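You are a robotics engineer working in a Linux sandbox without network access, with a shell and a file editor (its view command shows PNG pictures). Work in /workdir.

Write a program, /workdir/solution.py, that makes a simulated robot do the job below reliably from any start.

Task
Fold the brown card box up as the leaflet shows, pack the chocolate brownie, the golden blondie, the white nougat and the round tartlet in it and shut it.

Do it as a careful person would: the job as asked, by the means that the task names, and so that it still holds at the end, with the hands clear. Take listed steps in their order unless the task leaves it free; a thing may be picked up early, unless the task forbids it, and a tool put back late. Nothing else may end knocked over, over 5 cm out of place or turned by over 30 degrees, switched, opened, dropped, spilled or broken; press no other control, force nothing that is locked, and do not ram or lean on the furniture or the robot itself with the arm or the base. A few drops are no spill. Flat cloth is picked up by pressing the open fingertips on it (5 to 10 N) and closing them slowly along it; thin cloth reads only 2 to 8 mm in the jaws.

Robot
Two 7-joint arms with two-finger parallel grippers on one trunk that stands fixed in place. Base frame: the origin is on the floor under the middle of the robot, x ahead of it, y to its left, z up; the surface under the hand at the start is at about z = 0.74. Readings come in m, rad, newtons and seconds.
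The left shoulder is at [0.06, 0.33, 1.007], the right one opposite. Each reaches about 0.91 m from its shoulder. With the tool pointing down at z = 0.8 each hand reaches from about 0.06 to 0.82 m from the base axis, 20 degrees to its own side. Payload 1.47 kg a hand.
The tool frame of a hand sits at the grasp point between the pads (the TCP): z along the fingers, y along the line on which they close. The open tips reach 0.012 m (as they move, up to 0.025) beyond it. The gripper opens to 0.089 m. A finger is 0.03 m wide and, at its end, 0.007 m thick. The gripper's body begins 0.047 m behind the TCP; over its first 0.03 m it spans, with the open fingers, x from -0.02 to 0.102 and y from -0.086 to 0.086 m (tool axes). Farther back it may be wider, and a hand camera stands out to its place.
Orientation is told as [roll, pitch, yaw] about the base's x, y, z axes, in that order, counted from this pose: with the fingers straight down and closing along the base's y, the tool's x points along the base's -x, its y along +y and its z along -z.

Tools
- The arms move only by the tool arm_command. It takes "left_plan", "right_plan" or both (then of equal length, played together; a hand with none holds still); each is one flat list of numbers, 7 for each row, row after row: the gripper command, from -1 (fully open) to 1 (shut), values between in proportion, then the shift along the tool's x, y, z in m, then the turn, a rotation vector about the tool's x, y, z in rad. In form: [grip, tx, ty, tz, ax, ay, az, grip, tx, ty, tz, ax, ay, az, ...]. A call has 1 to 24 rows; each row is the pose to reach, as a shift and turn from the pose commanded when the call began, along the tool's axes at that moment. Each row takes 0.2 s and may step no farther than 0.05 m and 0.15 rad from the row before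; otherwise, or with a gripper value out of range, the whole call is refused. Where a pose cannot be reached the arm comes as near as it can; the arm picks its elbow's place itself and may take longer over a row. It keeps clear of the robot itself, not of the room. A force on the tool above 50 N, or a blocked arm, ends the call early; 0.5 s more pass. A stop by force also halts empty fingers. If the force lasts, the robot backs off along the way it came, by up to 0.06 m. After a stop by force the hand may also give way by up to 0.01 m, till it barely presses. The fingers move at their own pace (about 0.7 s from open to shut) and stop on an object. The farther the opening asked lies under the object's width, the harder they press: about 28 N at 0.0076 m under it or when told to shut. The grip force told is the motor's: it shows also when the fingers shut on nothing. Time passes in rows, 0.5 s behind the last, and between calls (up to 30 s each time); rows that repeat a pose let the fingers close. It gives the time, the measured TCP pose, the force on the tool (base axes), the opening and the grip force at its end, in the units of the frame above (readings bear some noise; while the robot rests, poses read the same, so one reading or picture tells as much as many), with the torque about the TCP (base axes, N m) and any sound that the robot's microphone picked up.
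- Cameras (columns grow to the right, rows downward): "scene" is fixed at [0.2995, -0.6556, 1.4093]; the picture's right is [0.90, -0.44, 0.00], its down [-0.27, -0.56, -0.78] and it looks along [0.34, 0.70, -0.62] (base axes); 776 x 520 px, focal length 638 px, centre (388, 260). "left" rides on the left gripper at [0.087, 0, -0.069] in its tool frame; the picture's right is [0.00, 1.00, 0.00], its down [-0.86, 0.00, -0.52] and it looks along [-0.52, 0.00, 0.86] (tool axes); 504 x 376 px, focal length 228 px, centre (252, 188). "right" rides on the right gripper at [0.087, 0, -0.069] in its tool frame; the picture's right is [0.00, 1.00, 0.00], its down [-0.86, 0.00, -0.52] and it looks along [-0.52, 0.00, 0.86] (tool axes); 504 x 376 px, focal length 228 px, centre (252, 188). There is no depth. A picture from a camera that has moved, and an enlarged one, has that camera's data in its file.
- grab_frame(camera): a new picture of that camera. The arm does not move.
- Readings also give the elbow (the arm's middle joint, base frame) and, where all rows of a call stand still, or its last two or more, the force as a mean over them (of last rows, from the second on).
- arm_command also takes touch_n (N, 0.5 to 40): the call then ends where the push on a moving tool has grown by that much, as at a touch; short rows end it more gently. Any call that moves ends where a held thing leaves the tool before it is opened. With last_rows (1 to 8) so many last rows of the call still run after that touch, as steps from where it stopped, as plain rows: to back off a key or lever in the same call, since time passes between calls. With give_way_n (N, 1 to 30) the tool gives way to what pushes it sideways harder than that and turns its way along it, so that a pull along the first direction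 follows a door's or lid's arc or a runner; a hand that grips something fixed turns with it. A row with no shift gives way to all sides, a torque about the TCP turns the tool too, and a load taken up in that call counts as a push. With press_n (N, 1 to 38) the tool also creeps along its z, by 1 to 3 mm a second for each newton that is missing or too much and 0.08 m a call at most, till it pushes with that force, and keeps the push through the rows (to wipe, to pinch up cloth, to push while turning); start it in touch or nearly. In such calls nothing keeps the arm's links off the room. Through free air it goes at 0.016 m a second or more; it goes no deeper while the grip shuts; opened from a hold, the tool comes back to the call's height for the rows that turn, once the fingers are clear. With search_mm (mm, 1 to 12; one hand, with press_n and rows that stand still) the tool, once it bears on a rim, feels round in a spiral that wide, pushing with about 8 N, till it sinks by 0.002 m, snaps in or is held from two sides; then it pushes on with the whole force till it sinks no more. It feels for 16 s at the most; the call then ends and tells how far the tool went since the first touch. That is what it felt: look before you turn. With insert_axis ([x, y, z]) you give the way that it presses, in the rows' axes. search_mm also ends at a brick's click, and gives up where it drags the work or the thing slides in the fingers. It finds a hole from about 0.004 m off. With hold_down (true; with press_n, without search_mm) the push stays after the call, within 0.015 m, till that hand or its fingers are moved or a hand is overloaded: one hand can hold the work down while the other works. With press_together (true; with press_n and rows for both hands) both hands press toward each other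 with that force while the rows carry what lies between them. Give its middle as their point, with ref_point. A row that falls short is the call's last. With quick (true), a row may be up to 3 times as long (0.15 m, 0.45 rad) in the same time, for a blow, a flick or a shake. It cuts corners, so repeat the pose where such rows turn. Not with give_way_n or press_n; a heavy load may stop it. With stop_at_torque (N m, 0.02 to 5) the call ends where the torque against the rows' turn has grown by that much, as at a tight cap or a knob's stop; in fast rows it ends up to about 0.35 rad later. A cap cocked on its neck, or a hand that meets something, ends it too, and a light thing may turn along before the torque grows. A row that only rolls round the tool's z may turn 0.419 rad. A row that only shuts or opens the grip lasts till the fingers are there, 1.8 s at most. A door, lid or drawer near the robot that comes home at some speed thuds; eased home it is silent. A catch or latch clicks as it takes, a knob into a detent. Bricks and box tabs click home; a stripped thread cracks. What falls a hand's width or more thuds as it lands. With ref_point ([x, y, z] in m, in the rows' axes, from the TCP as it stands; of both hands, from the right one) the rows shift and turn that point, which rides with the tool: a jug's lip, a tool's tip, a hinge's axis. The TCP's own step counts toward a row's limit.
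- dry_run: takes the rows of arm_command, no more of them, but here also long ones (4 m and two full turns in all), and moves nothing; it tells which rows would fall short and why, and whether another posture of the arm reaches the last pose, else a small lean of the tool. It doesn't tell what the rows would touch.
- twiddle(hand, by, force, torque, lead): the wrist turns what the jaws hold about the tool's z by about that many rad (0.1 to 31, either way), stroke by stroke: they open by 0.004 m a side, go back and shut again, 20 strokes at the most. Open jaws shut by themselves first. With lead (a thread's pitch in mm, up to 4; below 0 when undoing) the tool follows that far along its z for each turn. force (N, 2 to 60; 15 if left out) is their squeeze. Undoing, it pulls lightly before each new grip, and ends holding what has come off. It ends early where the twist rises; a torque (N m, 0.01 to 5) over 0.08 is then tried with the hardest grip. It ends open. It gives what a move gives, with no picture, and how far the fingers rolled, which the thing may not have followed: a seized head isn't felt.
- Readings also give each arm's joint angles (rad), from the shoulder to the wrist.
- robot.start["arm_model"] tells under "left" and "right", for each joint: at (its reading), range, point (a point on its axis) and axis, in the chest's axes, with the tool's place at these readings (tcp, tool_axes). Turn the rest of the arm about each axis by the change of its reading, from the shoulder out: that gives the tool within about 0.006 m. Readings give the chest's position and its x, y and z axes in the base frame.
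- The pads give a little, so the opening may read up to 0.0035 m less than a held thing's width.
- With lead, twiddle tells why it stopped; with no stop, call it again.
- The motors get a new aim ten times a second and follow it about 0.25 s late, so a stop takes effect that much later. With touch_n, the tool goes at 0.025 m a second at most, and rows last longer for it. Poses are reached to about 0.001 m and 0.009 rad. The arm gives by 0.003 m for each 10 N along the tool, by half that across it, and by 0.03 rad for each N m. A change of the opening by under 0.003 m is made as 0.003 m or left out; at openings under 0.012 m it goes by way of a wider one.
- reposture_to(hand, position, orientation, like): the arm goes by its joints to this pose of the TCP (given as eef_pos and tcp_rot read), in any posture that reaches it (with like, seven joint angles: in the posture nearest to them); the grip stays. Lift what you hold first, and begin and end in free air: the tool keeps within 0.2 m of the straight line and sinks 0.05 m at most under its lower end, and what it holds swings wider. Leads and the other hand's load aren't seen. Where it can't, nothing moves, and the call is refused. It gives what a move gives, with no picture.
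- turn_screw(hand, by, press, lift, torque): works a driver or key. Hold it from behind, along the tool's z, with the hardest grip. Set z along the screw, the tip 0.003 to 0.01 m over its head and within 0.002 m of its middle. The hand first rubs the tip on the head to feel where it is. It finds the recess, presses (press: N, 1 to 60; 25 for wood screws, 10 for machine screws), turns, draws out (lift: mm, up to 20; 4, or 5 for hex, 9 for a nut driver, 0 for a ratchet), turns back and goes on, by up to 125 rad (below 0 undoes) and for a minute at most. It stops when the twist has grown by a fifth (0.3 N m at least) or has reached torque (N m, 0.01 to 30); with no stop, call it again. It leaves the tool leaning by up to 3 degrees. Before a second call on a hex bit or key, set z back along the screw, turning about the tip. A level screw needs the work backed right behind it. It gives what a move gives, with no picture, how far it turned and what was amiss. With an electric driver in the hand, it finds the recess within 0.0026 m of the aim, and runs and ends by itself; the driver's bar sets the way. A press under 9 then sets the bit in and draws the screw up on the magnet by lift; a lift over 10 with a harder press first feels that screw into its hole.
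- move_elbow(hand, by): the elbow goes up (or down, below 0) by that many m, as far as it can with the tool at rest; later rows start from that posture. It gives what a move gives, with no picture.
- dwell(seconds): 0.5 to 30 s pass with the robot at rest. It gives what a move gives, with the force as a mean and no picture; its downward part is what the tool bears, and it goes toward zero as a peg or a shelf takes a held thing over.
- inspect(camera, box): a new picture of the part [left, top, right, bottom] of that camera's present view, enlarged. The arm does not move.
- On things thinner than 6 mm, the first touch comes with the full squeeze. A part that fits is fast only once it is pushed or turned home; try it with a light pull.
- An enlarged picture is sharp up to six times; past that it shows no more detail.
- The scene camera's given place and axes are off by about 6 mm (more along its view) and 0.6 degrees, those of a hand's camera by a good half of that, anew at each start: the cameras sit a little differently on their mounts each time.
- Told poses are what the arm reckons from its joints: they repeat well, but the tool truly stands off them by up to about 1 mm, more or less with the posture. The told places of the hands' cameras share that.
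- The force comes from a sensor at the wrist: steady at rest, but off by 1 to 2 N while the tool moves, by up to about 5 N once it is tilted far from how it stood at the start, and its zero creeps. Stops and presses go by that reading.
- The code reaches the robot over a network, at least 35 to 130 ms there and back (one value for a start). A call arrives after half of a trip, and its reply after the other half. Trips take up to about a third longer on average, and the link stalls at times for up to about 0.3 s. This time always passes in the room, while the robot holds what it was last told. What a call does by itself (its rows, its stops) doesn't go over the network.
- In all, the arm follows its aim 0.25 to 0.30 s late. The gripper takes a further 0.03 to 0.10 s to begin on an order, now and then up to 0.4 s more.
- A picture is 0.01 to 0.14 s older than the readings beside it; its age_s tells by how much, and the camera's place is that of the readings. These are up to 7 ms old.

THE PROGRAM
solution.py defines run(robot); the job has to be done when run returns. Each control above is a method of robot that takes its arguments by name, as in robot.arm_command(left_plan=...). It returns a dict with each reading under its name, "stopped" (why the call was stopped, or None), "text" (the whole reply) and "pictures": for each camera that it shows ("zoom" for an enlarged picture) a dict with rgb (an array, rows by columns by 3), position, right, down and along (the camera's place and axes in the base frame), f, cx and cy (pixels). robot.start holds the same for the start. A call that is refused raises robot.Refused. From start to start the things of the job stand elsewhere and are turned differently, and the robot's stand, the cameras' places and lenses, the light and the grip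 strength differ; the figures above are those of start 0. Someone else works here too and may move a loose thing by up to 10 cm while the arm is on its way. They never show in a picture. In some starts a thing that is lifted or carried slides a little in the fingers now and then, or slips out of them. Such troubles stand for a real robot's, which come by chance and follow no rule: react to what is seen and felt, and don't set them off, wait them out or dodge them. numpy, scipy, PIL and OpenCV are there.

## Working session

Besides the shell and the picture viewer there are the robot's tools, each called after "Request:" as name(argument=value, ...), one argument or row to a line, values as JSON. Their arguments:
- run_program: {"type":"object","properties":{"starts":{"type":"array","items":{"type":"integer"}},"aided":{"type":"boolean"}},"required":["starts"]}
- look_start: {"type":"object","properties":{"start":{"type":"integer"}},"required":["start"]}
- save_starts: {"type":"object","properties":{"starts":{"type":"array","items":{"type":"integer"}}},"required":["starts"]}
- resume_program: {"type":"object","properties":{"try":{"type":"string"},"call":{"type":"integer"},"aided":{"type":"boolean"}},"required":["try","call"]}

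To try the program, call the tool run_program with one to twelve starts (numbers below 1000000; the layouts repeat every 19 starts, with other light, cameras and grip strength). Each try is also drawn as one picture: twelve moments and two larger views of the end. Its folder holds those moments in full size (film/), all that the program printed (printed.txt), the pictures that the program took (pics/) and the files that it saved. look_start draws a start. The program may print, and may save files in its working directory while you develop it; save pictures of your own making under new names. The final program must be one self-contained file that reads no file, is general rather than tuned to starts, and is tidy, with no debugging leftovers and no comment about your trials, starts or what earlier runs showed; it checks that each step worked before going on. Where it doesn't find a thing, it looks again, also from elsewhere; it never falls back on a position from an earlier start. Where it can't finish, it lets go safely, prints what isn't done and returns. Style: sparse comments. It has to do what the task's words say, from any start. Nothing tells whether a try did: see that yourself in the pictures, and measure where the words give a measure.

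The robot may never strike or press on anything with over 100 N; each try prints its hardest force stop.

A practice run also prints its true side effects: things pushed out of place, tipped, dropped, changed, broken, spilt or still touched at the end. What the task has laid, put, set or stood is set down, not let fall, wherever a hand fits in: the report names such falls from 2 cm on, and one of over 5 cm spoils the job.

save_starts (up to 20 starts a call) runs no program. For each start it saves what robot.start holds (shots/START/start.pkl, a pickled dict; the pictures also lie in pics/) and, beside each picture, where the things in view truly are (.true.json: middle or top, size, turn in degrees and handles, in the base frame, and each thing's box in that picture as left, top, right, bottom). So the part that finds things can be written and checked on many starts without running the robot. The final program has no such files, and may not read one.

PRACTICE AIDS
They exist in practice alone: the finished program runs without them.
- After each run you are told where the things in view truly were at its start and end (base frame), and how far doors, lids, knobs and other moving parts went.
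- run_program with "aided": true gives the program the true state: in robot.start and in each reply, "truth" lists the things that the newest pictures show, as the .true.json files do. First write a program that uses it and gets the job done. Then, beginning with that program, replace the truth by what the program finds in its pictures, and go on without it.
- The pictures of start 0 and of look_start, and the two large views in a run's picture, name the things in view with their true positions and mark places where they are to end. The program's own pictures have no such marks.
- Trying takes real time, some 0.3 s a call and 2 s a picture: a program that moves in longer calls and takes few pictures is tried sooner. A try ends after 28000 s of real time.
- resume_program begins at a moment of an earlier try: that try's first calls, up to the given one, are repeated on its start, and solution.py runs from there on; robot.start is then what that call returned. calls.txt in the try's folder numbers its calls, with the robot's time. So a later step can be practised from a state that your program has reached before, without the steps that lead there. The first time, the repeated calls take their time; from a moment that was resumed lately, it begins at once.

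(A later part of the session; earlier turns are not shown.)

```bash
cd /workdir && cat dev/a6.py dev/a7.py
```

```text
# Back wall, lid wings and tuck flap: the left hand tips the tray up, the right one bends each flap

REST = 45


def lid_axes(back, lid):
    """The lid's crease, the way along the lid and its inward normal."""
    hinge, way, _, normal = unfold({'back': back, 'lid': lid})['lid']
    return hinge, way, normal


def slanted(out, along, slant):
    """Tool axes for a pinch on a flap, the hand's back turned from the flap's way toward `along`."""
    back, camera = out * cos(slant) + along * sin(slant), along * cos(slant) - out * sin(slant)
    return np.column_stack([camera, np.cross(-back, camera), -back])


def on_front(B, w=0.0, off=0.0):
    R = lean_to(-X, 30) @ upright(0)
    return B.pose(vec(-0.03, 0.003 - HALF_Y, 0.018) - R[:, 2] * off, R, w)


def on_wing(B, side, back, fold, w=0.0, off=0.0):
    o, along, inward = lid_axes(back, 0)
    out = side * X * cos(fold) + inward * sin(fold)
    R = slanted(out, along, 45)
    return B.pose(o + side * LID_X * X + along * 0.092 + out * 0.021 - R[:, 2] * off, R, w)


def on_tuck(B, back, fold, w=0.0, off=0.0):
    o, along, inward = lid_axes(back, 0)
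    out = along * cos(fold) + inward * sin(fold)
    R = slanted(out, X, 25)
    return B.pose(o + along * LID + out * 0.016 - R[:, 2] * off, R, w)


class Tray:
    """The tray in the left hand. Its state: x and y of the front wall's foot, yaw, and how far it is tipped forward."""

    def __init__(self, g, B):
        self.g, self.B, self.state = g, B, vec(*B.at(TOE)[:2], B.yaw, 0)

    def frame(self):
        x, y, yaw, tip = self.state
        return pinned(TOE, (x, y, TABLE), yaw, tip)

    def check(self):
        if not 0.005 < self.g.width('left') < 0.014:
            raise Failed('the tray is not held')

    def carry(self, goal, right=None, start=(), end=()):
        """Move the tray while the right hand, on a flap, takes its folds from `start` to `end`."""
        self.check()
        a, b = np.r_[self.state, start], np.r_[goal, end]
        ways = {'left': [], 'right': []} if right else {'left': []}
        for t in shares(max(2, math.ceil(np.abs((b - a) / (0.02, 0.02, 5, 5, 5, 5)[:len(a)]).max()))):
            now = a + (b - a) * t
            self.state = now[:4]
            ways['left'].append(on_front(self.frame()))
            if right:
                ways['right'].append(right(self.frame(), *now[4:]))
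        self.B.put(pinned(TOE, (*goal[:2], TABLE), goal[2]).o, goal[2])
        self.g.go(ways)
        self.check()

    def pinch(self, at):
        g, F = self.g, self.frame()
        p, R, w = at(F, 0.08, 0.06)
        g.travel(right=(p + Z * 0.03, R, w))
        g.move('right', (p, R, w), at(F, 0.08, 0), step=0.025)
        g.move('right', *[at(F, w, 0) for w in (0.065, 0.05, 0.035, 0.02, 0)], STAY, STAY, STAY)
        if not 0.0015 < g.width('right') < 0.006:
            raise Failed('a flap of the lid is not in the fingers')

    def unpinch(self, at):
        F = self.frame()
        self.g.move('right', at(F, 0.03, 0), STAY, STAY, at(F, 0.03, 0.09))
        self.g.shift('right', Z * 0.06)

    def bend_back(self, x, y):
        first, back = (min(x + 0.03, max(x, self.B.far - 0.4)), y, -115), REST if 'back' in self.B.folds else -3
        self.carry((*first, 0))
        self.carry((*first, max(0, 42 - back)))
        self.pinch(lambda F, w, off: on_wing(F, 1, back, 10, w, off))
        wall = lambda F, fold: on_wing(F, 1, fold, 10)
        self.carry((*first, 0), wall, [back], [90])
        self.B.folds['back'] = 40
        crease_in(self.g)
        self.carry((x, y, -100, 30), wall, [90], [REST])

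    def bend_wing(self, side):
        wing = lambda F, fold: on_wing(F, side, REST, fold)
        self.carry(self.state, wing, [10], [95])
        self.B.folds['wing', side] = 54
        crease_in(self.g)
        self.carry(self.state, wing, [95], [57])
        self.unpinch(lambda F, w, off: on_wing(F, side, REST, 57, w, off))

    def bend_tuck(self, *place):
        self.carry((*place, 40))
        self.pinch(lambda F, w, off: on_tuck(F, REST, 5, w, off))
        self.carry((*place, 10), on_tuck, [REST, 5], [REST, 75])
        self.carry((*place, 0), on_tuck, [REST, 75], [42, 120])
        self.B.folds['tuck'] = 70
        crease_in(self.g)
        self.carry((*place, 0), on_tuck, [42, 120], [42, 70])
        self.unpinch(lambda F, w, off: on_tuck(F, 42, 70, w, off))


def bend_flaps(g, B):
    x, y = max(B.edge + 0.04, min(0.42, B.far - 0.4)), min(-0.15, B.side - 0.1)
    view_box(g, B)
    g.settle(right=PARKED['right'])
    approach(g, B, lambda: dict(left=on_front(B, 0.035, 0.11)), ['left'])
    g.move('left', on_front(B, 0.035), step=0.02)
    g.move('left', on_front(B), STAY, STAY, STAY)
    tray = Tray(g, B)
    try:
        if ('wing', 1) not in B.folds:
            tray.bend_back(x, y)
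            tray.bend_wing(1)
        if ('wing', -1) not in B.folds:
            tray.carry((x, -0.25, -85, 38))
            tray.pinch(lambda F, w, off: on_wing(F, -1, REST, 10, w, off))
            tray.bend_wing(-1)
        if 'tuck' not in B.folds:
            tray.bend_tuck(x, min(y, -0.18), -95)
    except Failed:
        g.back_off('right')
        tray.carry((*tray.state[:3], 0))
        raise
    tray.carry((min(x, max(0.42, B.edge + 0.012)), min(-0.15, B.side - 0.125), -105, 0))
    g.move('left', on_front(B, 0.03), STAY, STAY, on_front(B, 0.03, 0.09))
    g.settle(right=PARKED['right'])
    B.floor = floor_view(view_box(g, B, ['left'])[0], B)
    return True


# Packing

GRASP = lean_to(-Y, 15) @ upright(90)


def grasp_frame(F, name, others=(), present=None):
    """The bake's frame, turned so that the fingers clear its neighbours and the arm reaches it; a close call goes to the present turn."""
    size, is_round, _ = BAKES[name]
    easy = heading(F.o[:2] - SHOULDER['left']) - 90
    if present is not None:
        easy += 0.25 * (present - easy)

    def merit(G):
        room = [norm((G.at((s * (size / 2 + 0.012), 0, 0)) - p)[:2]) for s in (-1, 1) for p in others]
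        return min(room + [0.055]) - 0.00005 * abs(G.yaw - easy)

    return max((Frame(F.o, wrap(F.yaw + a, easy, 180)) for a in range(0, 180, 15 if is_round else 90)), key=merit)


def boxed(B, F):
    return np.abs(B.local(F.o)[:2]).max() < HALF_Y


def hover_over(g, B, name):
    packed = {other: F.o for other, F in B.bakes.items() if other != name and boxed(B, F)}
    G, others = grasp_frame(B.bakes[name], name, packed.values()), {}
    for _ in range(6):
        g.travel(left=G.pose((0, 0, 0.07), GRASP, OPEN))
        view = g.look('left')
        F, fit = max((spot_bake(view, name, G.o, 0.12, foot) for foot in (BOARD, FLOOR)), key=lambda found: found[1])
        if fit < (0.35 if norm((F.o - G.o)[:2]) < 0.012 else 0.55):
            G, others = grasp_frame(find_bake(g, B, name), name), {}
            continue
        for other in BAKES.keys() - {name}:
            N, fit = spot_bake(view, other, F.o, 0.08, F.o[2])
            if fit > 0.5 and norm(N.o - F.o) > 0.04:
                others[other] = N.o
        was, G = G, grasp_frame(F, name, {**packed, **others}.values(), G.yaw)
        B.bakes[name] = G
        if norm((G.o - was.o)[:2]) < 0.012 and abs(G.yaw - was.yaw) < 20:
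            return G, view
    raise Failed(f'the {name} cannot be made out from near by')


def hold_width(name):
    """An opening that holds a bake without denting it."""
    size, is_round, _ = BAKES[name]
    return size - (0.0068 if is_round else 0.0055)


def reach_round(g, B, name):
    """Set the open fingers down on both sides of a bake and feel for the board; gives the bake's frame on what it lies on."""
    earlier = []
    for _ in range(5):
        F, view = hover_over(g, B, name)
        F.o[2], w = BOARD, BAKES[name][0] + (0.01 if boxed(B, F) else 0.018)
        g.move('left', F.pose((0, 0, 0.045), GRASP, w), STAY, STAY, F.pose((0, 0, 0.036), GRASP, w), step=0.015)
        if not g.move('left', F.pose((0, 0, 0.008), GRASP, w), step=0.004, touch_n=3):
            if boxed(B, F) or not g.move('left', F.pose((0, 0, 0), GRASP, w), step=0.001, touch_n=3):
                F.o[2] = FLOOR
            g.move('left', (*F.pose((0, 0, 0.006), GRASP, hold_width(name))[:2], w))
            if unmoved(view, g.look('left', masked=False), F) or any(norm(F.o - p) < 0.004 for p in earlier):
                return F
            earlier = [F.o]
        g.shift('left', Z * 0.06, step=0.015)
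    raise Failed(f'the fingers do not get round the {name}')


def carry_bake(g, B, name):
    """Carry a bake low to a free place; if it is lost on the way, the hand is lowered and opened where it is."""
    h, place = 'left', B.free[0]
    F, w, R = reach_round(g, B, name), hold_width(name), lean_to(-np.sign(place[0]) * X, 6) @ GRASP
    g.move(h, (None, None, w))
    with suppress(Failed):
        clear = 0.068 if F.o[2] == FLOOR else 0.053
        g.move(h, F.pose((0, 0, 0.02), GRASP, w), F.pose((0, 0, TABLE + clear - F.o[2]), GRASP, w), step=0.012, holding=h)
        over_wall = [] if boxed(B, F) else [(-0.16, clear), (-0.135, 0.068)]
        way = [B.pose((x, place[1], z), R, w) for x, z in (*over_wall, (place[0], 0.068))]
        g.move(h, *g.swing(h, way[0]), *way[1:], STAY, holding=h)
    with suppress(Failed):
        g.shift(h, Z * (B.pose(0.014 * Z, R, w)[0] - g.cmd[h][0]), step=0.005, touch_n=4, holding=h)
    p, S = g.pose(h)
    B.bakes[name] = Frame((*(p + S[:, 2] * tip_reach(w))[:2], FLOOR), split(S)[1] - 90)
    g.move(h, (None, None, BAKES[name][0] + 0.005), STAY, STAY)
    g.shift(h, -0.075 * S[:, 2], step=0.015)


def pack_bake(g, B, name):
    def place():
        return next((p for p in B.free if norm(B.local(B.bakes[name].o)[:2] - p) < 0.013), None)

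    if not place():
        carry_bake(g, B, name)
    whole, enlarged = view_box(g, B, ['left'])
    floor = floor_view(whole, B)
    at = landed(B.floor, floor)
    if at is None:
        B.bakes[name] = find_bake(g, B, name)
        return False
    B.bakes[name] = spot_bake(enlarged, name, B.at(at), 0.012, FLOOR)[0]
    if not place():
        return False
    B.free.remove(place())
    # The place before or behind it keeps its distance from where it has come to lie.
    u, v, _ = B.local(B.bakes[name].o)
    B.free = [(x, y if x * u < 0 else v + math.copysign(max(0.056, abs(y - v)), y - v)) for x, y in B.free]
    B.floor = floor
    return True


# Shutting

LID_EDGES = [('wing', -1), ('wing', 1), 'tuck']


def astride(B, side, back, lid, w, rise=0.0):
    """A hand over the lid's side edge: its inner fingertip on the lid, the outer one beside the wing."""
    o, along, inward = lid_axes(back, lid)
    touch = o + along * LID - Z * 0.015 if back + lid < 90 else o + along * (LID - 0.02)
    R = lean_to(side * X, 38) @ upright(90 - 10 * side)
    return B.pose(touch - inward * CARD / 2 + vec(side * 0.047, 0.015, rise), R, w, -side * X)


def before_front(B, y, z):
    R = lean_to(-Y, 40) @ upright(90)
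    return B.pose(vec(0.02, y, z) - R[:, 0] * HALF_FINGER, R, 0.078)


def raise_lid(g, B):
    approach(g, B, lambda: dict(left=before_front(B, -0.11, 0.12), right=astride(B, 1, 30, 0, 0.08, 0.13)))
    g.go({'left': [before_front(B, -0.095, 0.04), before_front(B, -0.079, 0.04)], 'right': [astride(B, 1, 30, 0, 0.08)]}, step=0.02)
    g.move('right', *[astride(B, 1, 30 + 60 * t, 8 * t, 0.08) for t in np.linspace(0, 1, 10)])
    g.move('right', *[astride(B, 1, 90, a, 0.08) for a in range(12, 45, 4)])
    crease_in(g)
    g.move('right', *[astride(B, 1, 90, a, 0.08) for a in (40, 36)])
    B.folds.update(back=88, lid=36)


def wings_in(g, B):
    view_box(g, B)
    raise_lid(g, B)
    p, R, w = astride(B, -1, 90, 36, 0.08)
    g.move('left', before_front(B, -0.11, 0.06), B.pose((-0.15, -0.14, 0.1), lean_to(-X - Y, 25) @ upright(90), 0.08),
           (p + B.R @ (-0.03, 0.02, 0.04), R, w))
    g.move('left', astride(B, -1, 90, 36, 0.08), step=0.015)

    def both(*steps):
        g.go({h: [(p + g.give(h, B.R @ X * -side * push), R, w)
                  for lid, opening, push in steps for p, R, w in [astride(B, side, 90, lid, opening)]]
              for side, h in HAND_OF.items()})

    both(*[(36, w, push) for w, push in ((0.072, 0), (0.064, 1), (0.058, 2), (0.053, 4), (0.048, 6), (0.048, 6), (0.048, 6))],
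         *[(a, 0.048, 6) for a in np.linspace(37, 70, 16)])
    crease_in(g)
    both((70, 0.052, 3), (70, 0.058, 0), (70, 0.064, 0))
    g.go({h: [(g.cmd[h][0] + B.R @ (side * 0.03, 0, 0.1), None, None)] for side, h in HAND_OF.items()}, step=0.02)
    B.put(B.at(-0.02 * Y), B.yaw)
    B.folds.update({'back': 91, 'lid': 68, ('wing', -1): 87, ('wing', 1): 87})
    return gauge(view_box(g, B), B, 'lid', range(40, 92), LID_EDGES) > 60


def behind_back(B, gap, z):
    return B.pose((0, HALF_Y + CARD / 2 + HALF_FINGER + gap, z), lean_to(X, 5) @ upright(90), 0.07)


def over_tuck(B, lid, ahead, rise=0.0, lean=40, w=0.026):
    """The left hand over the lid's front edge: one fingertip on the lid, the other before the tuck."""
    o, along, _ = lid_axes(90, lid)
    tip = o + along * LID + vec(0, 0.0185 - ahead, rise + CARD / 2 + 0.0185 * along[2] / along[1])
    return B.pose(tip, lean_to(-Y, lean) @ upright(0), w, Y)


def tuck_in(g, B):
    """Bend the tuck in behind the front wall and, without leaving the lid, press that down."""
    lid = min(B.folds['lid'], 75)
    approach(g, B, lambda: dict(right=behind_back(B, 0.02, 0.15), left=over_tuck(B, lid + 2, 0.06, 0.08)))
    stop = behind_back(B, -0.001, 0.015)
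    g.go({'right': [behind_back(B, 0.02, 0.015), stop], 'left': [over_tuck(B, lid, 0.06, 0.004)]}, step=0.02)
    g.move('left', over_tuck(B, lid, 0.02, 0.004), step=0.008)
    g.stiffly(left=over_tuck(B, lid + 2, -0.005), right=stop)
    lead = g.cmd['left'][0] - over_tuck(B, lid + 2, -0.005)[0]
    g.move('left', *[(over_tuck(B, a, -0.005)[0] + lead, None, None) for a in np.linspace(lid + 3, 80, 4)], step=0.004)
    g.go({'left': [over_tuck(B, 81, -0.005, 0, lean, w) for lean, w in ((35, 0.03), (28, 0.033), (22, 0.04), (20, 0.048), (20, 0.055))],
          'right': [behind_back(B, 0.02, 0.02), behind_back(B, 0.03, 0.06)]}, step=0.008)
    g.move('left', over_tuck(B, 96, -0.005, 0, 20, 0.055), step=0.004, touch_n=8)
    crease_in(g)
    g.shift('left', Z * 0.04, step=0.008)
    B.folds.update(lid=89, tuck=91)
    views = view_box(g, B)
    return gauge(views, B, 'lid', range(60, 94), LID_EDGES) > 85 and showing(views, B, B.folds, ['rim']) > 0.3


def shut_lid(g, B):
    return (B.folds.get('lid', 0) > 60 or wings_in(g, B)) and tuck_in(g, B)


def push_in(g, B):
    """Slide the shut box in from the table's edge, if it stands over that."""
    def overhang():
        return B.edge - min(B.at(TOE + side * HALF_X * X)[0] for side in HAND_OF)

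    if overhang() > -0.005:
        g.settle(right=PARKED['right'])
        approach(g, B, lambda: dict(left=before_front(B, -0.11, 0.12)), ['left'])
        slide = max(0, overhang() + 0.02)
        g.move('left', before_front(B, -0.1, 0.032), step=0.02)
        g.move('left', before_front(B, TOE[1] + slide, 0.032), step=0.005, touch_n=12)
        B.put(B.at(Y * slide), B.yaw)
        g.move('left', before_front(B, -0.11, 0.04), before_front(B, -0.11, 0.12), step=0.02)
        view_box(g, B)
    return overhang() < 0


def lay_out(g, B):
    survey(g, B)
    bring(g, B)
    calibrate(g, B)
    return True


def finish(g, B):
    g.settle(**PARKED)
    return True


STEPS = [('laying the blank out', 3, lay_out),
         ('raising the right wall', 3, raise_side, 1),
         ('raising the left wall', 3, raise_side, -1),
         ('folding the left ears in', 3, fold_ears, -1),
         ('folding the right ears in', 3, fold_ears, 1),
         ('raising the front wall', 3, raise_front),
         ('locking the front wall', 1, roll_front),
         ('bending the lid up', 3, bend_flaps),
         *[(f'packing the {name}', 8, pack_bake, name) for name in BAKES],
         ('shutting the lid', 3, shut_lid),
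         ('pushing the box in from the edge', 2, push_in),
         ('taking the hands away', 1, finish)]


def attempt(g, B, tries, step, *args):
    """Gives None once a step has worked, else why it has not; after a miss the hands let go and rise."""
    for _ in range(tries):
        try:
            if step(g, B, *args):
                return None
            why = 'the check afterwards fails'
        except (Failed, g.robot.Refused) as error:
            why = str(error)
        g.withdraw()
    return why


def run(robot):
    g, B = Rig(robot), Box()
    for i, (title, *step) in enumerate(STEPS):
        why = attempt(g, B, *step)
        if why:
            print(f'Gave up {title}: {why}. Not done:', ', '.join(later[0] for later in STEPS[i:-1]) or 'nothing else')
            return
    print('The box is folded, packed and shut.')
```

```bash
cd /workdir && cat dev/a[0-7].py > solution.py && cp solution.py dev/cand4.py && python3 -m py_compile solution.py && (python3 -m pyflakes solution.py 2>/dev/null; true) && grep -nE "open\(|truth|print\(|imwrite|pickle|np\.save" solution.py; md5sum solution.py
```

```text
1416:            print(f'Gave up {title}: {why}. Not done:', ', '.join(later[0] for later in STEPS[i:-1]) or 'nothing else')
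1418:    print('The box is folded, packed and shut.')
2c4e7bd8dee1f7e78a48ab15351bc1c9  solution.py
```

Request:
run_program(
  starts=[157,158,159,160,161,162,163,164,165,166,167,168],
)

```text
start 157: the program ran to its end; ended at 839 s after 474 calls; force stops 0; side effects: none; picture: runs/089_start157/film.png
truly, at the start (base frame, m): brown card box middle [0.587, -0.106, 0.741], turned 179.0 degrees; chocolate brownie middle [0.61, 0.195, 0.76], turned 34.0 degrees; brown card box inside top [0.587, -0.107, 0.743], turned 179.0 degrees; golden blondie middle [0.688, 0.24, 0.76], turned 24.0 degrees; white nougat middle [0.565, 0.273, 0.76], turned 27.0 degrees; round tartlet middle [0.642, 0.318, 0.76], turned 30.0 degrees; brown card box right side middle [0.477, -0.104, 0.741], turned to 0.0 degrees (shut 90.0, open 0.0); brown card box right back ear middle [0.477, -0.203, 0.741], turned to 0.0 degrees (shut 90.0, open 0.0); brown card box right front ear middle [0.479, -0.003, 0.741], turned to -0.0 degrees (shut 90.0, open 0.0); brown card box back wall middle [0.585, -0.205, 0.741], turned to -0.0 degrees (shut 90.0, open 0.0); brown card box front wall middle [0.588, -0.006, 0.741], turned to -0.0 degrees (shut 90.0, open 0.0); brown card box wall top middle [0.588, 0.019, 0.741], turned to -0.0 degrees (shut 90.0, open 0.0); brown card box right lid wing middle [0.485, -0.301, 0.741], turned to 0.0 degrees (shut 90.0, open 0.0); brown card box inner wall middle [0.588, 0.045, 0.741], turned to 0.0 degrees (shut 90.0, open 0.0); brown card box lid middle [0.584, -0.299, 0.741], turned to 0.0 degrees (shut 90.0, open 0.0); brown card box left side middle [0.696, -0.107, 0.741], turned to 0.0 degrees (shut 90.0, open 0.0)
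truly, at the end (base frame, m): brown card box inside top [0.514, -0.175, 0.743], turned -105.0 degrees; brown card box right side middle [0.49, -0.258, 0.764], turned to 89.8 degrees (shut 90.0, open 0.0); square board middle [0.626, 0.256, 0.745], turned 30.0 degrees; brown card box right lid wing middle [0.495, -0.255, 0.766], turned to 87.6 degrees (shut 90.0, open 0.0); brown card box right front ear middle [0.426, -0.211, 0.764], turned to 89.6 degrees (shut 90.0, open 0.0); brown card box right back ear middle [0.565, -0.252, 0.764], turned to 95.5 degrees (shut 90.0, open 0.0); brown card box lid middle [0.518, -0.176, 0.783], turned to 94.0 degrees (shut 90.0, open 0.0); brown card box wall top middle [0.442, -0.155, 0.787], turned to 88.6 degrees (shut 90.0, open 0.0); brown card box inner wall middle [0.445, -0.156, 0.765], turned to 90.5 degrees (shut 90.0, open 0.0); brown card box left side middle [0.535, -0.091, 0.764], turned to 89.8 degrees (shut 90.0, open 0.0); brown card box lid flap middle [0.449, -0.157, 0.762], turned to 85.9 degrees (shut 90.0, open 0.0); brown card box front wall middle [0.438, -0.154, 0.764], turned to 89.4 degrees (shut 90.0, open 0.0); brown card box left lid wing middle [0.538, -0.095, 0.766], turned to 87.6 degrees (shut 90.0, open 0.0); brown card box back wall middle [0.587, -0.194, 0.764], turned to 88.6 degrees (shut 90.0, open 0.0)
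truly, parts that move: brown card box right side turns from 90 (shut) to 0 (open) degrees: 0 at the start, 0 to 139.8 on the way, 89.8 at the end; brown card box right back ear turns from 90 (shut) to 0 (open) degrees: 0 at the start, -11.3 to 162.8 on the way, 95.5 at the end; brown card box right front ear turns from 90 (shut) to 0 (open) degrees: -0 at the start, -11.3 to 149.5 on the way, 89.6 at the end; brown card box back wall turns from 90 (shut) to 0 (open) degrees: -0 at the start, -2.1 to 90.7 on the way, 88.6 at the end; brown card box front wall turns from 90 (shut) to 0 (open) degrees: -0 at the start, -0.1 to 92.4 on the way, 89.4 at the end; brown card box wall top turns from 90 (shut) to 0 (open) degrees: -0 at the start, -0 to 93.4 on the way, 88.6 at the end; brown card box right lid wing turns from 90 (shut) to 0 (open) degrees: 0 at the start, 0 to 95.4 on the way, 87.6 at the end; brown card box inner wall turns from 90 (shut) to 0 (open) degrees: 0 at the start, 0 to 124.8 on the way, 90.5 at the end
The box is folded, packed and shut.

start 158: the program ran to its end; ended at 838 s after 519 calls; force stops 0; side effects: none; picture: runs/089_start158/film.png
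truly, at the start (base frame, m): brown card box middle [0.559, -0.205, 0.741], turned 149.0 degrees; chocolate brownie middle [0.738, 0.231, 0.76], turned 142.0 degrees; brown card box inside top [0.558, -0.206, 0.743], turned 149.0 degrees; golden blondie middle [0.672, 0.292, 0.76], turned 132.0 degrees; white nougat middle [0.678, 0.165, 0.76], turned 135.0 degrees; round tartlet middle [0.611, 0.225, 0.76], turned 138.0 degrees; brown card box right side middle [0.465, -0.149, 0.741], turned to 0.0 degrees (shut 90.0, open 0.0); brown card box right back ear middle [0.415, -0.233, 0.741], turned to 0.0 degrees (shut 90.0, open 0.0); brown card box right front ear middle [0.518, -0.061, 0.741], turned to -0.0 degrees (shut 90.0, open 0.0); square board middle [0.675, 0.228, 0.745], turned 138.0 degrees; brown card box back wall middle [0.508, -0.29, 0.741], turned to -0.0 degrees (shut 90.0, open 0.0); brown card box front wall middle [0.61, -0.12, 0.741], turned to -0.0 degrees (shut 90.0, open 0.0); brown card box right lid wing middle [0.373, -0.322, 0.741], turned to 0.0 degrees (shut 90.0, open 0.0); brown card box wall top middle [0.623, -0.097, 0.741], turned to -0.0 degrees (shut 90.0, open 0.0); brown card box inner wall middle [0.637, -0.076, 0.741], turned to 0.0 degrees (shut 90.0, open 0.0); brown card box lid middle [0.46, -0.371, 0.741], turned to -0.0 degrees (shut 90.0, open 0.0)
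truly, at the end (base frame, m): brown card box middle [0.509, -0.174, 0.741], turned -105.0 degrees; brown card box inside top [0.511, -0.174, 0.743], turned -105.0 degrees; brown card box right side middle [0.487, -0.257, 0.764], turned to 89.6 degrees (shut 90.0, open 0.0); brown card box right lid wing middle [0.49, -0.254, 0.766], turned to 87.6 degrees (shut 90.0, open 0.0); brown card box right front ear middle [0.423, -0.211, 0.764], turned to 89.6 degrees (shut 90.0, open 0.0); brown card box right back ear middle [0.562, -0.251, 0.764], turned to 94.6 degrees (shut 90.0, open 0.0); square board middle [0.675, 0.228, 0.745], turned 138.0 degrees; brown card box lid middle [0.514, -0.175, 0.783], turned to 92.4 degrees (shut 90.0, open 0.0); brown card box wall top middle [0.438, -0.155, 0.787], turned to 89.2 degrees (shut 90.0, open 0.0); brown card box left side middle [0.532, -0.09, 0.764], turned to 89.6 degrees (shut 90.0, open 0.0); brown card box inner wall middle [0.442, -0.156, 0.764], turned to 89.9 degrees (shut 90.0, open 0.0); brown card box lid flap middle [0.445, -0.157, 0.762], turned to 87.8 degrees (shut 90.0, open 0.0); brown card box front wall middle [0.435, -0.154, 0.764], turned to 89.4 degrees (shut 90.0, open 0.0); brown card box left lid wing middle [0.533, -0.094, 0.766], turned to 87.6 degrees (shut 90.0, open 0.0); brown card box back wall middle [0.583, -0.193, 0.764], turned to 90.2 degrees (shut 90.0, open 0.0)
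truly, parts that move: brown card box right side turns from 90 (shut) to 0 (open) degrees: 0 at the start, 0 to 141.5 on the way, 89.6 at the end; brown card box right back ear turns from 90 (shut) to 0 (open) degrees: 0 at the start, -14.7 to 161.7 on the way, 94.6 at the end; brown card box right front ear turns from 90 (shut) to 0 (open) degrees: -0 at the start, -14.8 to 147.9 on the way, 89.6 at the end; brown card box back wall turns from 90 (shut) to 0 (open) degrees: -0 at the start, -2.1 to 90.7 on the way, 90.2 at the end; brown card box front wall turns from 90 (shut) to 0 (open) degrees: -0 at the start, -0.1 to 91.9 on the way, 89.4 at the end; brown card box right lid wing turns from 90 (shut) to 0 (open) degrees: 0 at the start, 0 to 97.6 on the way, 87.6 at the end; brown card box wall top turns from 90 (shut) to 0 (open) degrees: -0 at the start, -0 to 93.6 on the way, 89.2 at the end; brown card box inner wall turns from 90 (shut) to 0 (open) degrees: 0 at the start, 0 to 123.9 on the way, 89.9 at the end
The box is folded, packed and shut.

start 159: the program ran to its end; ended at 776 s after 465 calls; force stops 0; side effects: none; picture: runs/089_start159/film.png
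truly, at the start (base frame, m): brown card box middle [0.46, -0.278, 0.741], turned 177.0 degrees; chocolate brownie middle [0.597, 0.132, 0.76], turned 130.0 degrees; brown card box inside top [0.46, -0.279, 0.743], turned 177.0 degrees; golden blondie middle [0.544, 0.205, 0.76], turned 120.0 degrees; white nougat middle [0.525, 0.079, 0.76], turned 123.0 degrees; round tartlet middle [0.472, 0.152, 0.76], turned 126.0 degrees; brown card box right front ear middle [0.357, -0.17, 0.741], turned to -0.0 degrees (shut 90.0, open 0.0); brown card box front wall middle [0.466, -0.179, 0.741], turned to -0.0 degrees (shut 90.0, open 0.0); brown card box right side middle [0.351, -0.271, 0.741], turned to 0.0 degrees (shut 90.0, open 0.0); brown card box wall top middle [0.468, -0.153, 0.741], turned to -0.0 degrees (shut 90.0, open 0.0); brown card box inner wall middle [0.469, -0.127, 0.741], turned to 0.0 degrees (shut 90.0, open 0.0); square board middle [0.534, 0.142, 0.745], turned 126.0 degrees; brown card box right back ear middle [0.345, -0.37, 0.741], turned to 0.0 degrees (shut 90.0, open 0.0); brown card box back wall middle [0.454, -0.377, 0.741], turned to -0.0 degrees (shut 90.0, open 0.0); brown card box left front ear middle [0.575, -0.183, 0.741], turned to -0.0 degrees (shut 90.0, open 0.0); brown card box left side middle [0.569, -0.284, 0.741], turned to 0.0 degrees (shut 90.0, open 0.0)
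truly, at the end (base frame, m): brown card box inside top [0.472, -0.164, 0.743], turned -104.0 degrees; square board middle [0.534, 0.142, 0.745], turned 126.0 degrees; brown card box right side middle [0.449, -0.248, 0.764], turned to 89.6 degrees (shut 90.0, open 0.0); brown card box right lid wing middle [0.453, -0.245, 0.766], turned to 87.6 degrees (shut 90.0, open 0.0); brown card box right back ear middle [0.524, -0.24, 0.764], turned to 94.4 degrees (shut 90.0, open 0.0); brown card box right front ear middle [0.385, -0.202, 0.764], turned to 89.6 degrees (shut 90.0, open 0.0); brown card box left side middle [0.491, -0.079, 0.764], turned to 89.6 degrees (shut 90.0, open 0.0); brown card box lid middle [0.475, -0.165, 0.783], turned to 92.5 degrees (shut 90.0, open 0.0); brown card box left lid wing middle [0.493, -0.084, 0.766], turned to 87.6 degrees (shut 90.0, open 0.0); brown card box wall top middle [0.399, -0.146, 0.787], turned to 89.4 degrees (shut 90.0, open 0.0); brown card box back wall middle [0.544, -0.182, 0.764], turned to 90.2 degrees (shut 90.0, open 0.0); brown card box inner wall middle [0.402, -0.147, 0.764], turned to 89.6 degrees (shut 90.0, open 0.0); brown card box lid flap middle [0.406, -0.148, 0.762], turned to 87.8 degrees (shut 90.0, open 0.0); brown card box front wall middle [0.395, -0.145, 0.764], turned to 89.3 degrees (shut 90.0, open 0.0)
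truly, parts that move: brown card box right front ear turns from 90 (shut) to 0 (open) degrees: -0 at the start, -17.5 to 148.5 on the way, 89.6 at the end; brown card box front wall turns from 90 (shut) to 0 (open) degrees: -0 at the start, -0.1 to 92.3 on the way, 89.3 at the end; brown card box right side turns from 90 (shut) to 0 (open) degrees: 0 at the start, 0 to 142.3 on the way, 89.6 at the end; brown card box wall top turns from 90 (shut) to 0 (open) degrees: -0 at the start, -0 to 93.8 on the way, 89.4 at the end; brown card box inner wall turns from 90 (shut) to 0 (open) degrees: 0 at the start, 0 to 123.2 on the way, 89.6 at the end; brown card box right back ear turns from 90 (shut) to 0 (open) degrees: 0 at the start, -17.4 to 161 on the way, 94.4 at the end; brown card box back wall turns from 90 (shut) to 0 (open) degrees: -0 at the start, -2.1 to 90.7 on the way, 90.2 at the end; brown card box left front ear turns from 90 (shut) to 0 (open) degrees: -0 at the start, -8.9 to 148 on the way, 89.6 at the end
The box is folded, packed and shut.

start 160: the program ran to its end; ended at 801 s after 462 calls; force stops 0; side effects: none; picture: runs/089_start160/film.png
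truly, at the start (base frame, m): brown card box middle [0.484, -0.279, 0.741], turned -8.0 degrees; chocolate brownie middle [0.554, 0.122, 0.76], turned 57.0 degrees; brown card box inside top [0.484, -0.277, 0.743], turned -8.0 degrees; golden blondie middle [0.609, 0.193, 0.76], turned 47.0 degrees; white nougat middle [0.483, 0.176, 0.76], turned 50.0 degrees; round tartlet middle [0.537, 0.248, 0.76], turned 53.0 degrees; square board middle [0.546, 0.185, 0.745], turned 53.0 degrees; brown card box left back ear middle [0.389, -0.166, 0.741], turned to 0.0 degrees (shut 90.0, open 0.0); brown card box back wall middle [0.497, -0.18, 0.741], turned to -0.0 degrees (shut 90.0, open 0.0); brown card box lid flap middle [0.522, 0.002, 0.741], turned to 0.0 degrees (shut 90.0, open 0.0); brown card box left lid wing middle [0.412, -0.071, 0.741], turned to 0.0 degrees (shut 90.0, open 0.0); brown card box left side middle [0.376, -0.264, 0.741], turned to 0.0 degrees (shut 90.0, open 0.0); brown card box lid middle [0.51, -0.087, 0.741], turned to 0.0 degrees (shut 90.0, open 0.0); brown card box right back ear middle [0.605, -0.195, 0.741], turned to 0.0 degrees (shut 90.0, open 0.0); brown card box right lid wing middle [0.608, -0.097, 0.741], turned to 0.0 degrees (shut 90.0, open 0.0); brown card box right side middle [0.592, -0.293, 0.741], turned to 0.0 degrees (shut 90.0, open 0.0)
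truly, at the end (base frame, m): brown card box inside top [0.475, -0.166, 0.743], turned -104.0 degrees; square board middle [0.546, 0.185, 0.745], turned 53.0 degrees; brown card box right side middle [0.452, -0.249, 0.764], turned to 89.7 degrees (shut 90.0, open 0.0); brown card box right lid wing middle [0.456, -0.246, 0.766], turned to 87.6 degrees (shut 90.0, open 0.0); brown card box right back ear middle [0.527, -0.242, 0.764], turned to 94.6 degrees (shut 90.0, open 0.0); brown card box right front ear middle [0.388, -0.204, 0.764], turned to 89.6 degrees (shut 90.0, open 0.0); brown card box lid middle [0.478, -0.166, 0.783], turned to 92.2 degrees (shut 90.0, open 0.0); brown card box left side middle [0.494, -0.081, 0.764], turned to 89.7 degrees (shut 90.0, open 0.0); brown card box left lid wing middle [0.496, -0.086, 0.766], turned to 87.6 degrees (shut 90.0, open 0.0); brown card box wall top middle [0.402, -0.147, 0.787], turned to 89.0 degrees (shut 90.0, open 0.0); brown card box back wall middle [0.547, -0.184, 0.764], turned to 90.4 degrees (shut 90.0, open 0.0); brown card box inner wall middle [0.406, -0.148, 0.764], turned to 90.1 degrees (shut 90.0, open 0.0); brown card box lid flap middle [0.409, -0.149, 0.762], turned to 88.1 degrees (shut 90.0, open 0.0); brown card box front wall middle [0.399, -0.147, 0.764], turned to 89.3 degrees (shut 90.0, open 0.0)
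truly, parts that move: brown card box left back ear turns from 90 (shut) to 0 (open) degrees: 0 at the start, -9.9 to 163.3 on the way, 95.7 at the end; brown card box back wall turns from 90 (shut) to 0 (open) degrees: -0 at the start, -2.1 to 90.7 on the way, 90.4 at the end; brown card box lid flap turns from 90 (shut) to 0 (open) degrees: 0 at the start, 0 to 120.1 on the way, 88.1 at the end; brown card box left lid wing turns from 90 (shut) to 0 (open) degrees: 0 at the start, 0 to 94.7 on the way, 87.6 at the end; brown card box left side turns from 90 (shut) to 0 (open) degrees: 0 at the start, 0 to 139.2 on the way, 89.7 at the end; brown card box lid turns from 90 (shut) to 0 (open) degrees: 0 at the start, -1.5 to 92.2 on the way, 92.2 at the end; brown card box right back ear turns from 90 (shut) to 0 (open) degrees: 0 at the start, -16.2 to 161.4 on the way, 94.6 at the end; brown card box right lid wing turns from 90 (shut) to 0 (open) degrees: 0 at the start, 0 to 97.2 on the way, 87.6 at the end
The box is folded, packed and shut.

start 161: the program ran to its end; ended at 831 s after 491 calls; force stops 0; side effects: none; picture: runs/089_start161/film.png
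truly, at the start (base frame, m): brown card box middle [0.422, -0.155, 0.741], turned 172.0 degrees; chocolate brownie middle [0.443, 0.319, 0.76], turned -129.0 degrees; brown card box inside top [0.421, -0.157, 0.743], turned 172.0 degrees; golden blondie middle [0.381, 0.253, 0.76], turned -139.0 degrees; white nougat middle [0.508, 0.257, 0.76], turned -136.0 degrees; round tartlet middle [0.447, 0.191, 0.76], turned -133.0 degrees; brown card box front wall middle [0.435, -0.057, 0.741], turned to -0.0 degrees (shut 90.0, open 0.0); brown card box wall top middle [0.438, -0.031, 0.741], turned to -0.0 degrees (shut 90.0, open 0.0); brown card box inner wall middle [0.442, -0.006, 0.741], turned to 0.0 degrees (shut 90.0, open 0.0); brown card box left front ear middle [0.543, -0.069, 0.741], turned to -0.0 degrees (shut 90.0, open 0.0); brown card box left side middle [0.53, -0.17, 0.741], turned to 0.0 degrees (shut 90.0, open 0.0); brown card box right front ear middle [0.327, -0.04, 0.741], turned to -0.0 degrees (shut 90.0, open 0.0); brown card box right side middle [0.313, -0.141, 0.741], turned to 0.0 degrees (shut 90.0, open 0.0); brown card box back wall middle [0.408, -0.254, 0.741], turned to -0.0 degrees (shut 90.0, open 0.0); brown card box left back ear middle [0.516, -0.268, 0.741], turned to 0.0 degrees (shut 90.0, open 0.0); brown card box right back ear middle [0.3, -0.239, 0.741], turned to 0.0 degrees (shut 90.0, open 0.0)
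truly, at the end (base frame, m): brown card box middle [0.435, -0.164, 0.741], turned -104.0 degrees; brown card box inside top [0.437, -0.165, 0.743], turned -104.0 degrees; square board middle [0.445, 0.255, 0.745], turned -133.0 degrees; brown card box right side middle [0.414, -0.248, 0.764], turned to 89.7 degrees (shut 90.0, open 0.0); brown card box right lid wing middle [0.418, -0.245, 0.766], turned to 87.6 degrees (shut 90.0, open 0.0); brown card box right back ear middle [0.489, -0.241, 0.764], turned to 95.4 degrees (shut 90.0, open 0.0); brown card box right front ear middle [0.35, -0.202, 0.764], turned to 89.6 degrees (shut 90.0, open 0.0); brown card box lid middle [0.44, -0.166, 0.783], turned to 93.0 degrees (shut 90.0, open 0.0); brown card box left side middle [0.457, -0.081, 0.764], turned to 89.7 degrees (shut 90.0, open 0.0); brown card box left lid wing middle [0.459, -0.085, 0.766], turned to 87.6 degrees (shut 90.0, open 0.0); brown card box back wall middle [0.51, -0.183, 0.764], turned to 89.7 degrees (shut 90.0, open 0.0); brown card box wall top middle [0.364, -0.146, 0.787], turned to 86.4 degrees (shut 90.0, open 0.0); brown card box inner wall middle [0.368, -0.147, 0.765], turned to 92.6 degrees (shut 90.0, open 0.0); brown card box lid flap middle [0.371, -0.148, 0.762], turned to 87.2 degrees (shut 90.0, open 0.0); brown card box front wall middle [0.361, -0.145, 0.764], turned to 89.4 degrees (shut 90.0, open 0.0)
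truly, parts that move: brown card box front wall turns from 90 (shut) to 0 (open) degrees: -0 at the start, -0.1 to 90.9 on the way, 89.4 at the end; brown card box wall top turns from 90 (shut) to 0 (open) degrees: -0 at the start, -0 to 92.6 on the way, 86.4 at the end; brown card box inner wall turns from 90 (shut) to 0 (open) degrees: 0 at the start, 0 to 125.5 on the way, 92.6 at the end; brown card box left front ear turns from 90 (shut) to 0 (open) degrees: -0 at the start, -7.7 to 148.8 on the way, 89.6 at the end; brown card box left side turns from 90 (shut) to 0 (open) degrees: 0 at the start, 0 to 138.1 on the way, 89.7 at the end; brown card box right front ear turns from 90 (shut) to 0 (open) degrees: -0 at the start, -24.5 to 148 on the way, 89.6 at the end; brown card box right side turns from 90 (shut) to 0 (open) degrees: 0 at the start, 0 to 144.9 on the way, 89.7 at the end; brown card box back wall turns from 90 (shut) to 0 (open) degrees: -0 at the start, -2.1 to 90.7 on the way, 89.7 at the end
The box is folded, packed and shut.

start 162: the program ran to its end; ended at 852 s after 488 calls; force stops 0; side effects: none; picture: runs/089_start162/film.png
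truly, at the start (base frame, m): brown card box middle [0.623, -0.272, 0.741], turned -155.0 degrees; chocolate brownie middle [0.675, 0.223, 0.76], turned 173.0 degrees; brown card box inside top [0.624, -0.273, 0.743], turned -155.0 degrees; golden blondie middle [0.587, 0.239, 0.76], turned 163.0 degrees; white nougat middle [0.659, 0.134, 0.76], turned 166.0 degrees; round tartlet middle [0.57, 0.151, 0.76], turned 169.0 degrees; brown card box right front ear middle [0.482, -0.225, 0.741], turned to -0.0 degrees (shut 90.0, open 0.0); brown card box inner wall middle [0.56, -0.135, 0.741], turned to 0.0 degrees (shut 90.0, open 0.0); brown card box wall top middle [0.571, -0.158, 0.741], turned to -0.0 degrees (shut 90.0, open 0.0); brown card box front wall middle [0.582, -0.182, 0.741], turned to -0.0 degrees (shut 90.0, open 0.0); brown card box right side middle [0.524, -0.318, 0.741], turned to 0.0 degrees (shut 90.0, open 0.0); square board middle [0.623, 0.187, 0.745], turned 169.0 degrees; brown card box left front ear middle [0.68, -0.134, 0.741], turned to -0.0 degrees (shut 90.0, open 0.0); brown card box left side middle [0.722, -0.226, 0.741], turned to 0.0 degrees (shut 90.0, open 0.0); brown card box right back ear middle [0.566, -0.407, 0.741], turned to 0.0 degrees (shut 90.0, open 0.0); brown card box back wall middle [0.665, -0.362, 0.741], turned to -0.0 degrees (shut 90.0, open 0.0)
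truly, at the end (base frame, m): brown card box middle [0.561, -0.176, 0.741], turned -105.0 degrees; brown card box inside top [0.562, -0.177, 0.743], turned -105.0 degrees; square board middle [0.623, 0.187, 0.745], turned 169.0 degrees; brown card box right side middle [0.539, -0.26, 0.764], turned to 89.6 degrees (shut 90.0, open 0.0); brown card box right lid wing middle [0.543, -0.257, 0.766], turned to 87.6 degrees (shut 90.0, open 0.0); brown card box right front ear middle [0.475, -0.214, 0.764], turned to 89.6 degrees (shut 90.0, open 0.0); brown card box right back ear middle [0.614, -0.253, 0.764], turned to 94.4 degrees (shut 90.0, open 0.0); brown card box wall top middle [0.489, -0.158, 0.787], turned to 88.0 degrees (shut 90.0, open 0.0); brown card box lid middle [0.565, -0.177, 0.783], turned to 92.7 degrees (shut 90.0, open 0.0); brown card box inner wall middle [0.493, -0.159, 0.765], turned to 91.1 degrees (shut 90.0, open 0.0); brown card box front wall middle [0.486, -0.157, 0.764], turned to 89.4 degrees (shut 90.0, open 0.0); brown card box lid flap middle [0.497, -0.159, 0.762], turned to 87.5 degrees (shut 90.0, open 0.0); brown card box left side middle [0.583, -0.092, 0.764], turned to 89.6 degrees (shut 90.0, open 0.0); brown card box left lid wing middle [0.584, -0.097, 0.766], turned to 87.6 degrees (shut 90.0, open 0.0); brown card box back wall middle [0.635, -0.196, 0.764], turned to 89.9 degrees (shut 90.0, open 0.0)
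truly, parts that move: brown card box right front ear turns from 90 (shut) to 0 (open) degrees: -0 at the start, -11.7 to 148.7 on the way, 89.6 at the end; brown card box inner wall turns from 90 (shut) to 0 (open) degrees: 0 at the start, 0 to 123.5 on the way, 91.1 at the end; brown card box wall top turns from 90 (shut) to 0 (open) degrees: -0 at the start, -0 to 92.1 on the way, 88 at the end; brown card box front wall turns from 90 (shut) to 0 (open) degrees: -0 at the start, -0.1 to 92.8 on the way, 89.4 at the end; brown card box right side turns from 90 (shut) to 0 (open) degrees: 0 at the start, 0 to 140 on the way, 89.6 at the end; brown card box left front ear turns from 90 (shut) to 0 (open) degrees: -0 at the start, -10.8 to 149.4 on the way, 89.6 at the end; brown card box left side turns from 90 (shut) to 0 (open) degrees: 0 at the start, 0 to 139.6 on the way, 89.6 at the end; brown card box right back ear turns from 90 (shut) to 0 (open) degrees: 0 at the start, -11.6 to 161.3 on the way, 94.4 at the end
The box is folded, packed and shut.

start 163: the program ran to its end; ended at 701 s after 399 calls; force stops 0; side effects: none; picture: runs/089_start163/film.png
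truly, at the start (base frame, m): brown card box middle [0.436, -0.214, 0.741], turned -126.0 degrees; chocolate brownie middle [0.378, 0.179, 0.76], turned -58.0 degrees; brown card box inside top [0.438, -0.215, 0.743], turned -126.0 degrees; golden blondie middle [0.42, 0.099, 0.76], turned -68.0 degrees; white nougat middle [0.457, 0.221, 0.76], turned -65.0 degrees; round tartlet middle [0.499, 0.142, 0.76], turned -62.0 degrees; square board middle [0.439, 0.16, 0.745], turned -62.0 degrees; brown card box front wall middle [0.356, -0.156, 0.741], turned to -0.0 degrees (shut 90.0, open 0.0); brown card box wall top middle [0.335, -0.141, 0.741], turned to -0.0 degrees (shut 90.0, open 0.0); brown card box right side middle [0.372, -0.303, 0.741], turned to 0.0 degrees (shut 90.0, open 0.0); brown card box left side middle [0.501, -0.126, 0.741], turned to 0.0 degrees (shut 90.0, open 0.0); brown card box back wall middle [0.516, -0.273, 0.741], turned to -0.0 degrees (shut 90.0, open 0.0); brown card box inner wall middle [0.315, -0.126, 0.741], turned to 0.0 degrees (shut 90.0, open 0.0); brown card box right front ear middle [0.29, -0.243, 0.741], turned to -0.0 degrees (shut 90.0, open 0.0); brown card box left front ear middle [0.418, -0.066, 0.741], turned to -0.0 degrees (shut 90.0, open 0.0); brown card box right back ear middle [0.452, -0.361, 0.741], turned to 0.0 degrees (shut 90.0, open 0.0)
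truly, at the end (base frame, m): brown card box inside top [0.423, -0.165, 0.743], turned -105.0 degrees; square board middle [0.439, 0.16, 0.745], turned -62.0 degrees; brown card box right side middle [0.398, -0.248, 0.764], turned to 89.7 degrees (shut 90.0, open 0.0); brown card box right lid wing middle [0.402, -0.245, 0.766], turned to 87.6 degrees (shut 90.0, open 0.0); brown card box right back ear middle [0.473, -0.242, 0.764], turned to 95.0 degrees (shut 90.0, open 0.0); brown card box right front ear middle [0.335, -0.201, 0.764], turned to 89.6 degrees (shut 90.0, open 0.0); brown card box lid middle [0.426, -0.166, 0.783], turned to 92.4 degrees (shut 90.0, open 0.0); brown card box left side middle [0.443, -0.081, 0.764], turned to 89.6 degrees (shut 90.0, open 0.0); brown card box left lid wing middle [0.445, -0.085, 0.766], turned to 87.6 degrees (shut 90.0, open 0.0); brown card box back wall middle [0.495, -0.184, 0.764], turned to 90.2 degrees (shut 90.0, open 0.0); brown card box wall top middle [0.35, -0.145, 0.787], turned to 88.4 degrees (shut 90.0, open 0.0); brown card box inner wall middle [0.354, -0.146, 0.765], turned to 90.7 degrees (shut 90.0, open 0.0); brown card box lid flap middle [0.357, -0.147, 0.762], turned to 87.8 degrees (shut 90.0, open 0.0); brown card box front wall middle [0.347, -0.144, 0.764], turned to 89.3 degrees (shut 90.0, open 0.0)
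truly, parts that move: brown card box front wall turns from 90 (shut) to 0 (open) degrees: -0 at the start, -0.1 to 90.8 on the way, 89.3 at the end; brown card box wall top turns from 90 (shut) to 0 (open) degrees: -0 at the start, -0 to 92.6 on the way, 88.4 at the end; brown card box right side turns from 90 (shut) to 0 (open) degrees: 0 at the start, 0 to 145.8 on the way, 89.7 at the end; brown card box left side turns from 90 (shut) to 0 (open) degrees: 0 at the start, 0 to 138.3 on the way, 89.6 at the end; brown card box back wall turns from 90 (shut) to 0 (open) degrees: -0 at the start, -0.9 to 90.7 on the way, 90.2 at the end; brown card box inner wall turns from 90 (shut) to 0 (open) degrees: 0 at the start, 0 to 124.6 on the way, 90.7 at the end; brown card box right front ear turns from 90 (shut) to 0 (open) degrees: -0 at the start, -27.1 to 148.1 on the way, 89.6 at the end; brown card box left front ear turns from 90 (shut) to 0 (open) degrees: -0 at the start, -8 to 149.1 on the way, 89.6 at the end
The box is folded, packed and shut.

start 164: the program ran to its end; ended at 735 s after 420 calls; force stops 0; side effects: none; picture: runs/089_start164/film.png
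truly, at the start (base frame, m): brown card box middle [0.554, -0.183, 0.741], turned -101.0 degrees; chocolate brownie middle [0.554, 0.062, 0.76], turned -14.0 degrees; brown card box inside top [0.556, -0.184, 0.743], turned -101.0 degrees; golden blondie middle [0.64, 0.035, 0.76], turned -24.0 degrees; white nougat middle [0.582, 0.148, 0.76], turned -21.0 degrees; round tartlet middle [0.668, 0.12, 0.76], turned -18.0 degrees; brown card box wall top middle [0.431, -0.16, 0.741], turned to -0.0 degrees (shut 90.0, open 0.0); brown card box inner wall middle [0.406, -0.155, 0.741], turned to 0.0 degrees (shut 90.0, open 0.0); brown card box front wall middle [0.456, -0.165, 0.741], turned to -0.0 degrees (shut 90.0, open 0.0); brown card box right front ear middle [0.433, -0.271, 0.741], turned to -0.0 degrees (shut 90.0, open 0.0); square board middle [0.611, 0.091, 0.745], turned -18.0 degrees; brown card box right side middle [0.533, -0.291, 0.741], turned to 0.0 degrees (shut 90.0, open 0.0); brown card box left front ear middle [0.475, -0.057, 0.741], turned to -0.0 degrees (shut 90.0, open 0.0); brown card box left side middle [0.575, -0.076, 0.741], turned to 0.0 degrees (shut 90.0, open 0.0); brown card box back wall middle [0.651, -0.202, 0.741], turned to -0.0 degrees (shut 90.0, open 0.0); brown card box right back ear middle [0.63, -0.309, 0.741], turned to 0.0 degrees (shut 90.0, open 0.0)
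truly, at the end (base frame, m): brown card box inside top [0.47, -0.189, 0.743], turned -106.0 degrees; brown card box right side middle [0.445, -0.272, 0.764], turned to 89.7 degrees (shut 90.0, open 0.0); brown card box right lid wing middle [0.449, -0.269, 0.766], turned to 87.6 degrees (shut 90.0, open 0.0); brown card box right back ear middle [0.52, -0.266, 0.764], turned to 95.4 degrees (shut 90.0, open 0.0); square board middle [0.611, 0.091, 0.745], turned -18.0 degrees; brown card box right front ear middle [0.382, -0.224, 0.764], turned to 89.6 degrees (shut 90.0, open 0.0); brown card box lid middle [0.474, -0.19, 0.783], turned to 93.3 degrees (shut 90.0, open 0.0); brown card box wall top middle [0.398, -0.168, 0.787], turned to 89.5 degrees (shut 90.0, open 0.0); brown card box back wall middle [0.543, -0.209, 0.764], turned to 89.4 degrees (shut 90.0, open 0.0); brown card box inner wall middle [0.402, -0.169, 0.764], turned to 89.6 degrees (shut 90.0, open 0.0); brown card box lid flap middle [0.405, -0.17, 0.762], turned to 86.8 degrees (shut 90.0, open 0.0); brown card box front wall middle [0.395, -0.167, 0.764], turned to 89.3 degrees (shut 90.0, open 0.0); brown card box left side middle [0.492, -0.105, 0.764], turned to 89.7 degrees (shut 90.0, open 0.0); brown card box left lid wing middle [0.494, -0.11, 0.766], turned to 87.6 degrees (shut 90.0, open 0.0)
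truly, parts that move: brown card box wall top turns from 90 (shut) to 0 (open) degrees: -0 at the start, -0 to 93.8 on the way, 89.5 at the end; brown card box inner wall turns from 90 (shut) to 0 (open) degrees: 0 at the start, 0 to 125.7 on the way, 89.6 at the end; brown card box front wall turns from 90 (shut) to 0 (open) degrees: -0 at the start, -0.1 to 91.7 on the way, 89.3 at the end; brown card box right front ear turns from 90 (shut) to 0 (open) degrees: -0 at the start, -12.8 to 148 on the way, 89.6 at the end; brown card box right side turns from 90 (shut) to 0 (open) degrees: 0 at the start, 0 to 140.5 on the way, 89.7 at the end; brown card box left front ear turns from 90 (shut) to 0 (open) degrees: -0 at the start, -8.9 to 148.4 on the way, 89.6 at the end; brown card box left side turns from 90 (shut) to 0 (open) degrees: 0 at the start, 0 to 138.7 on the way, 89.7 at the end; brown card box back wall turns from 90 (shut) to 0 (open) degrees: -0 at the start, -2 to 90.7 on the way, 89.4 at the end
The box is folded, packed and shut.

start 165: the program ran to its end; ended at 744 s after 423 calls; force stops 0; side effects: none; picture: runs/089_start165/film.png
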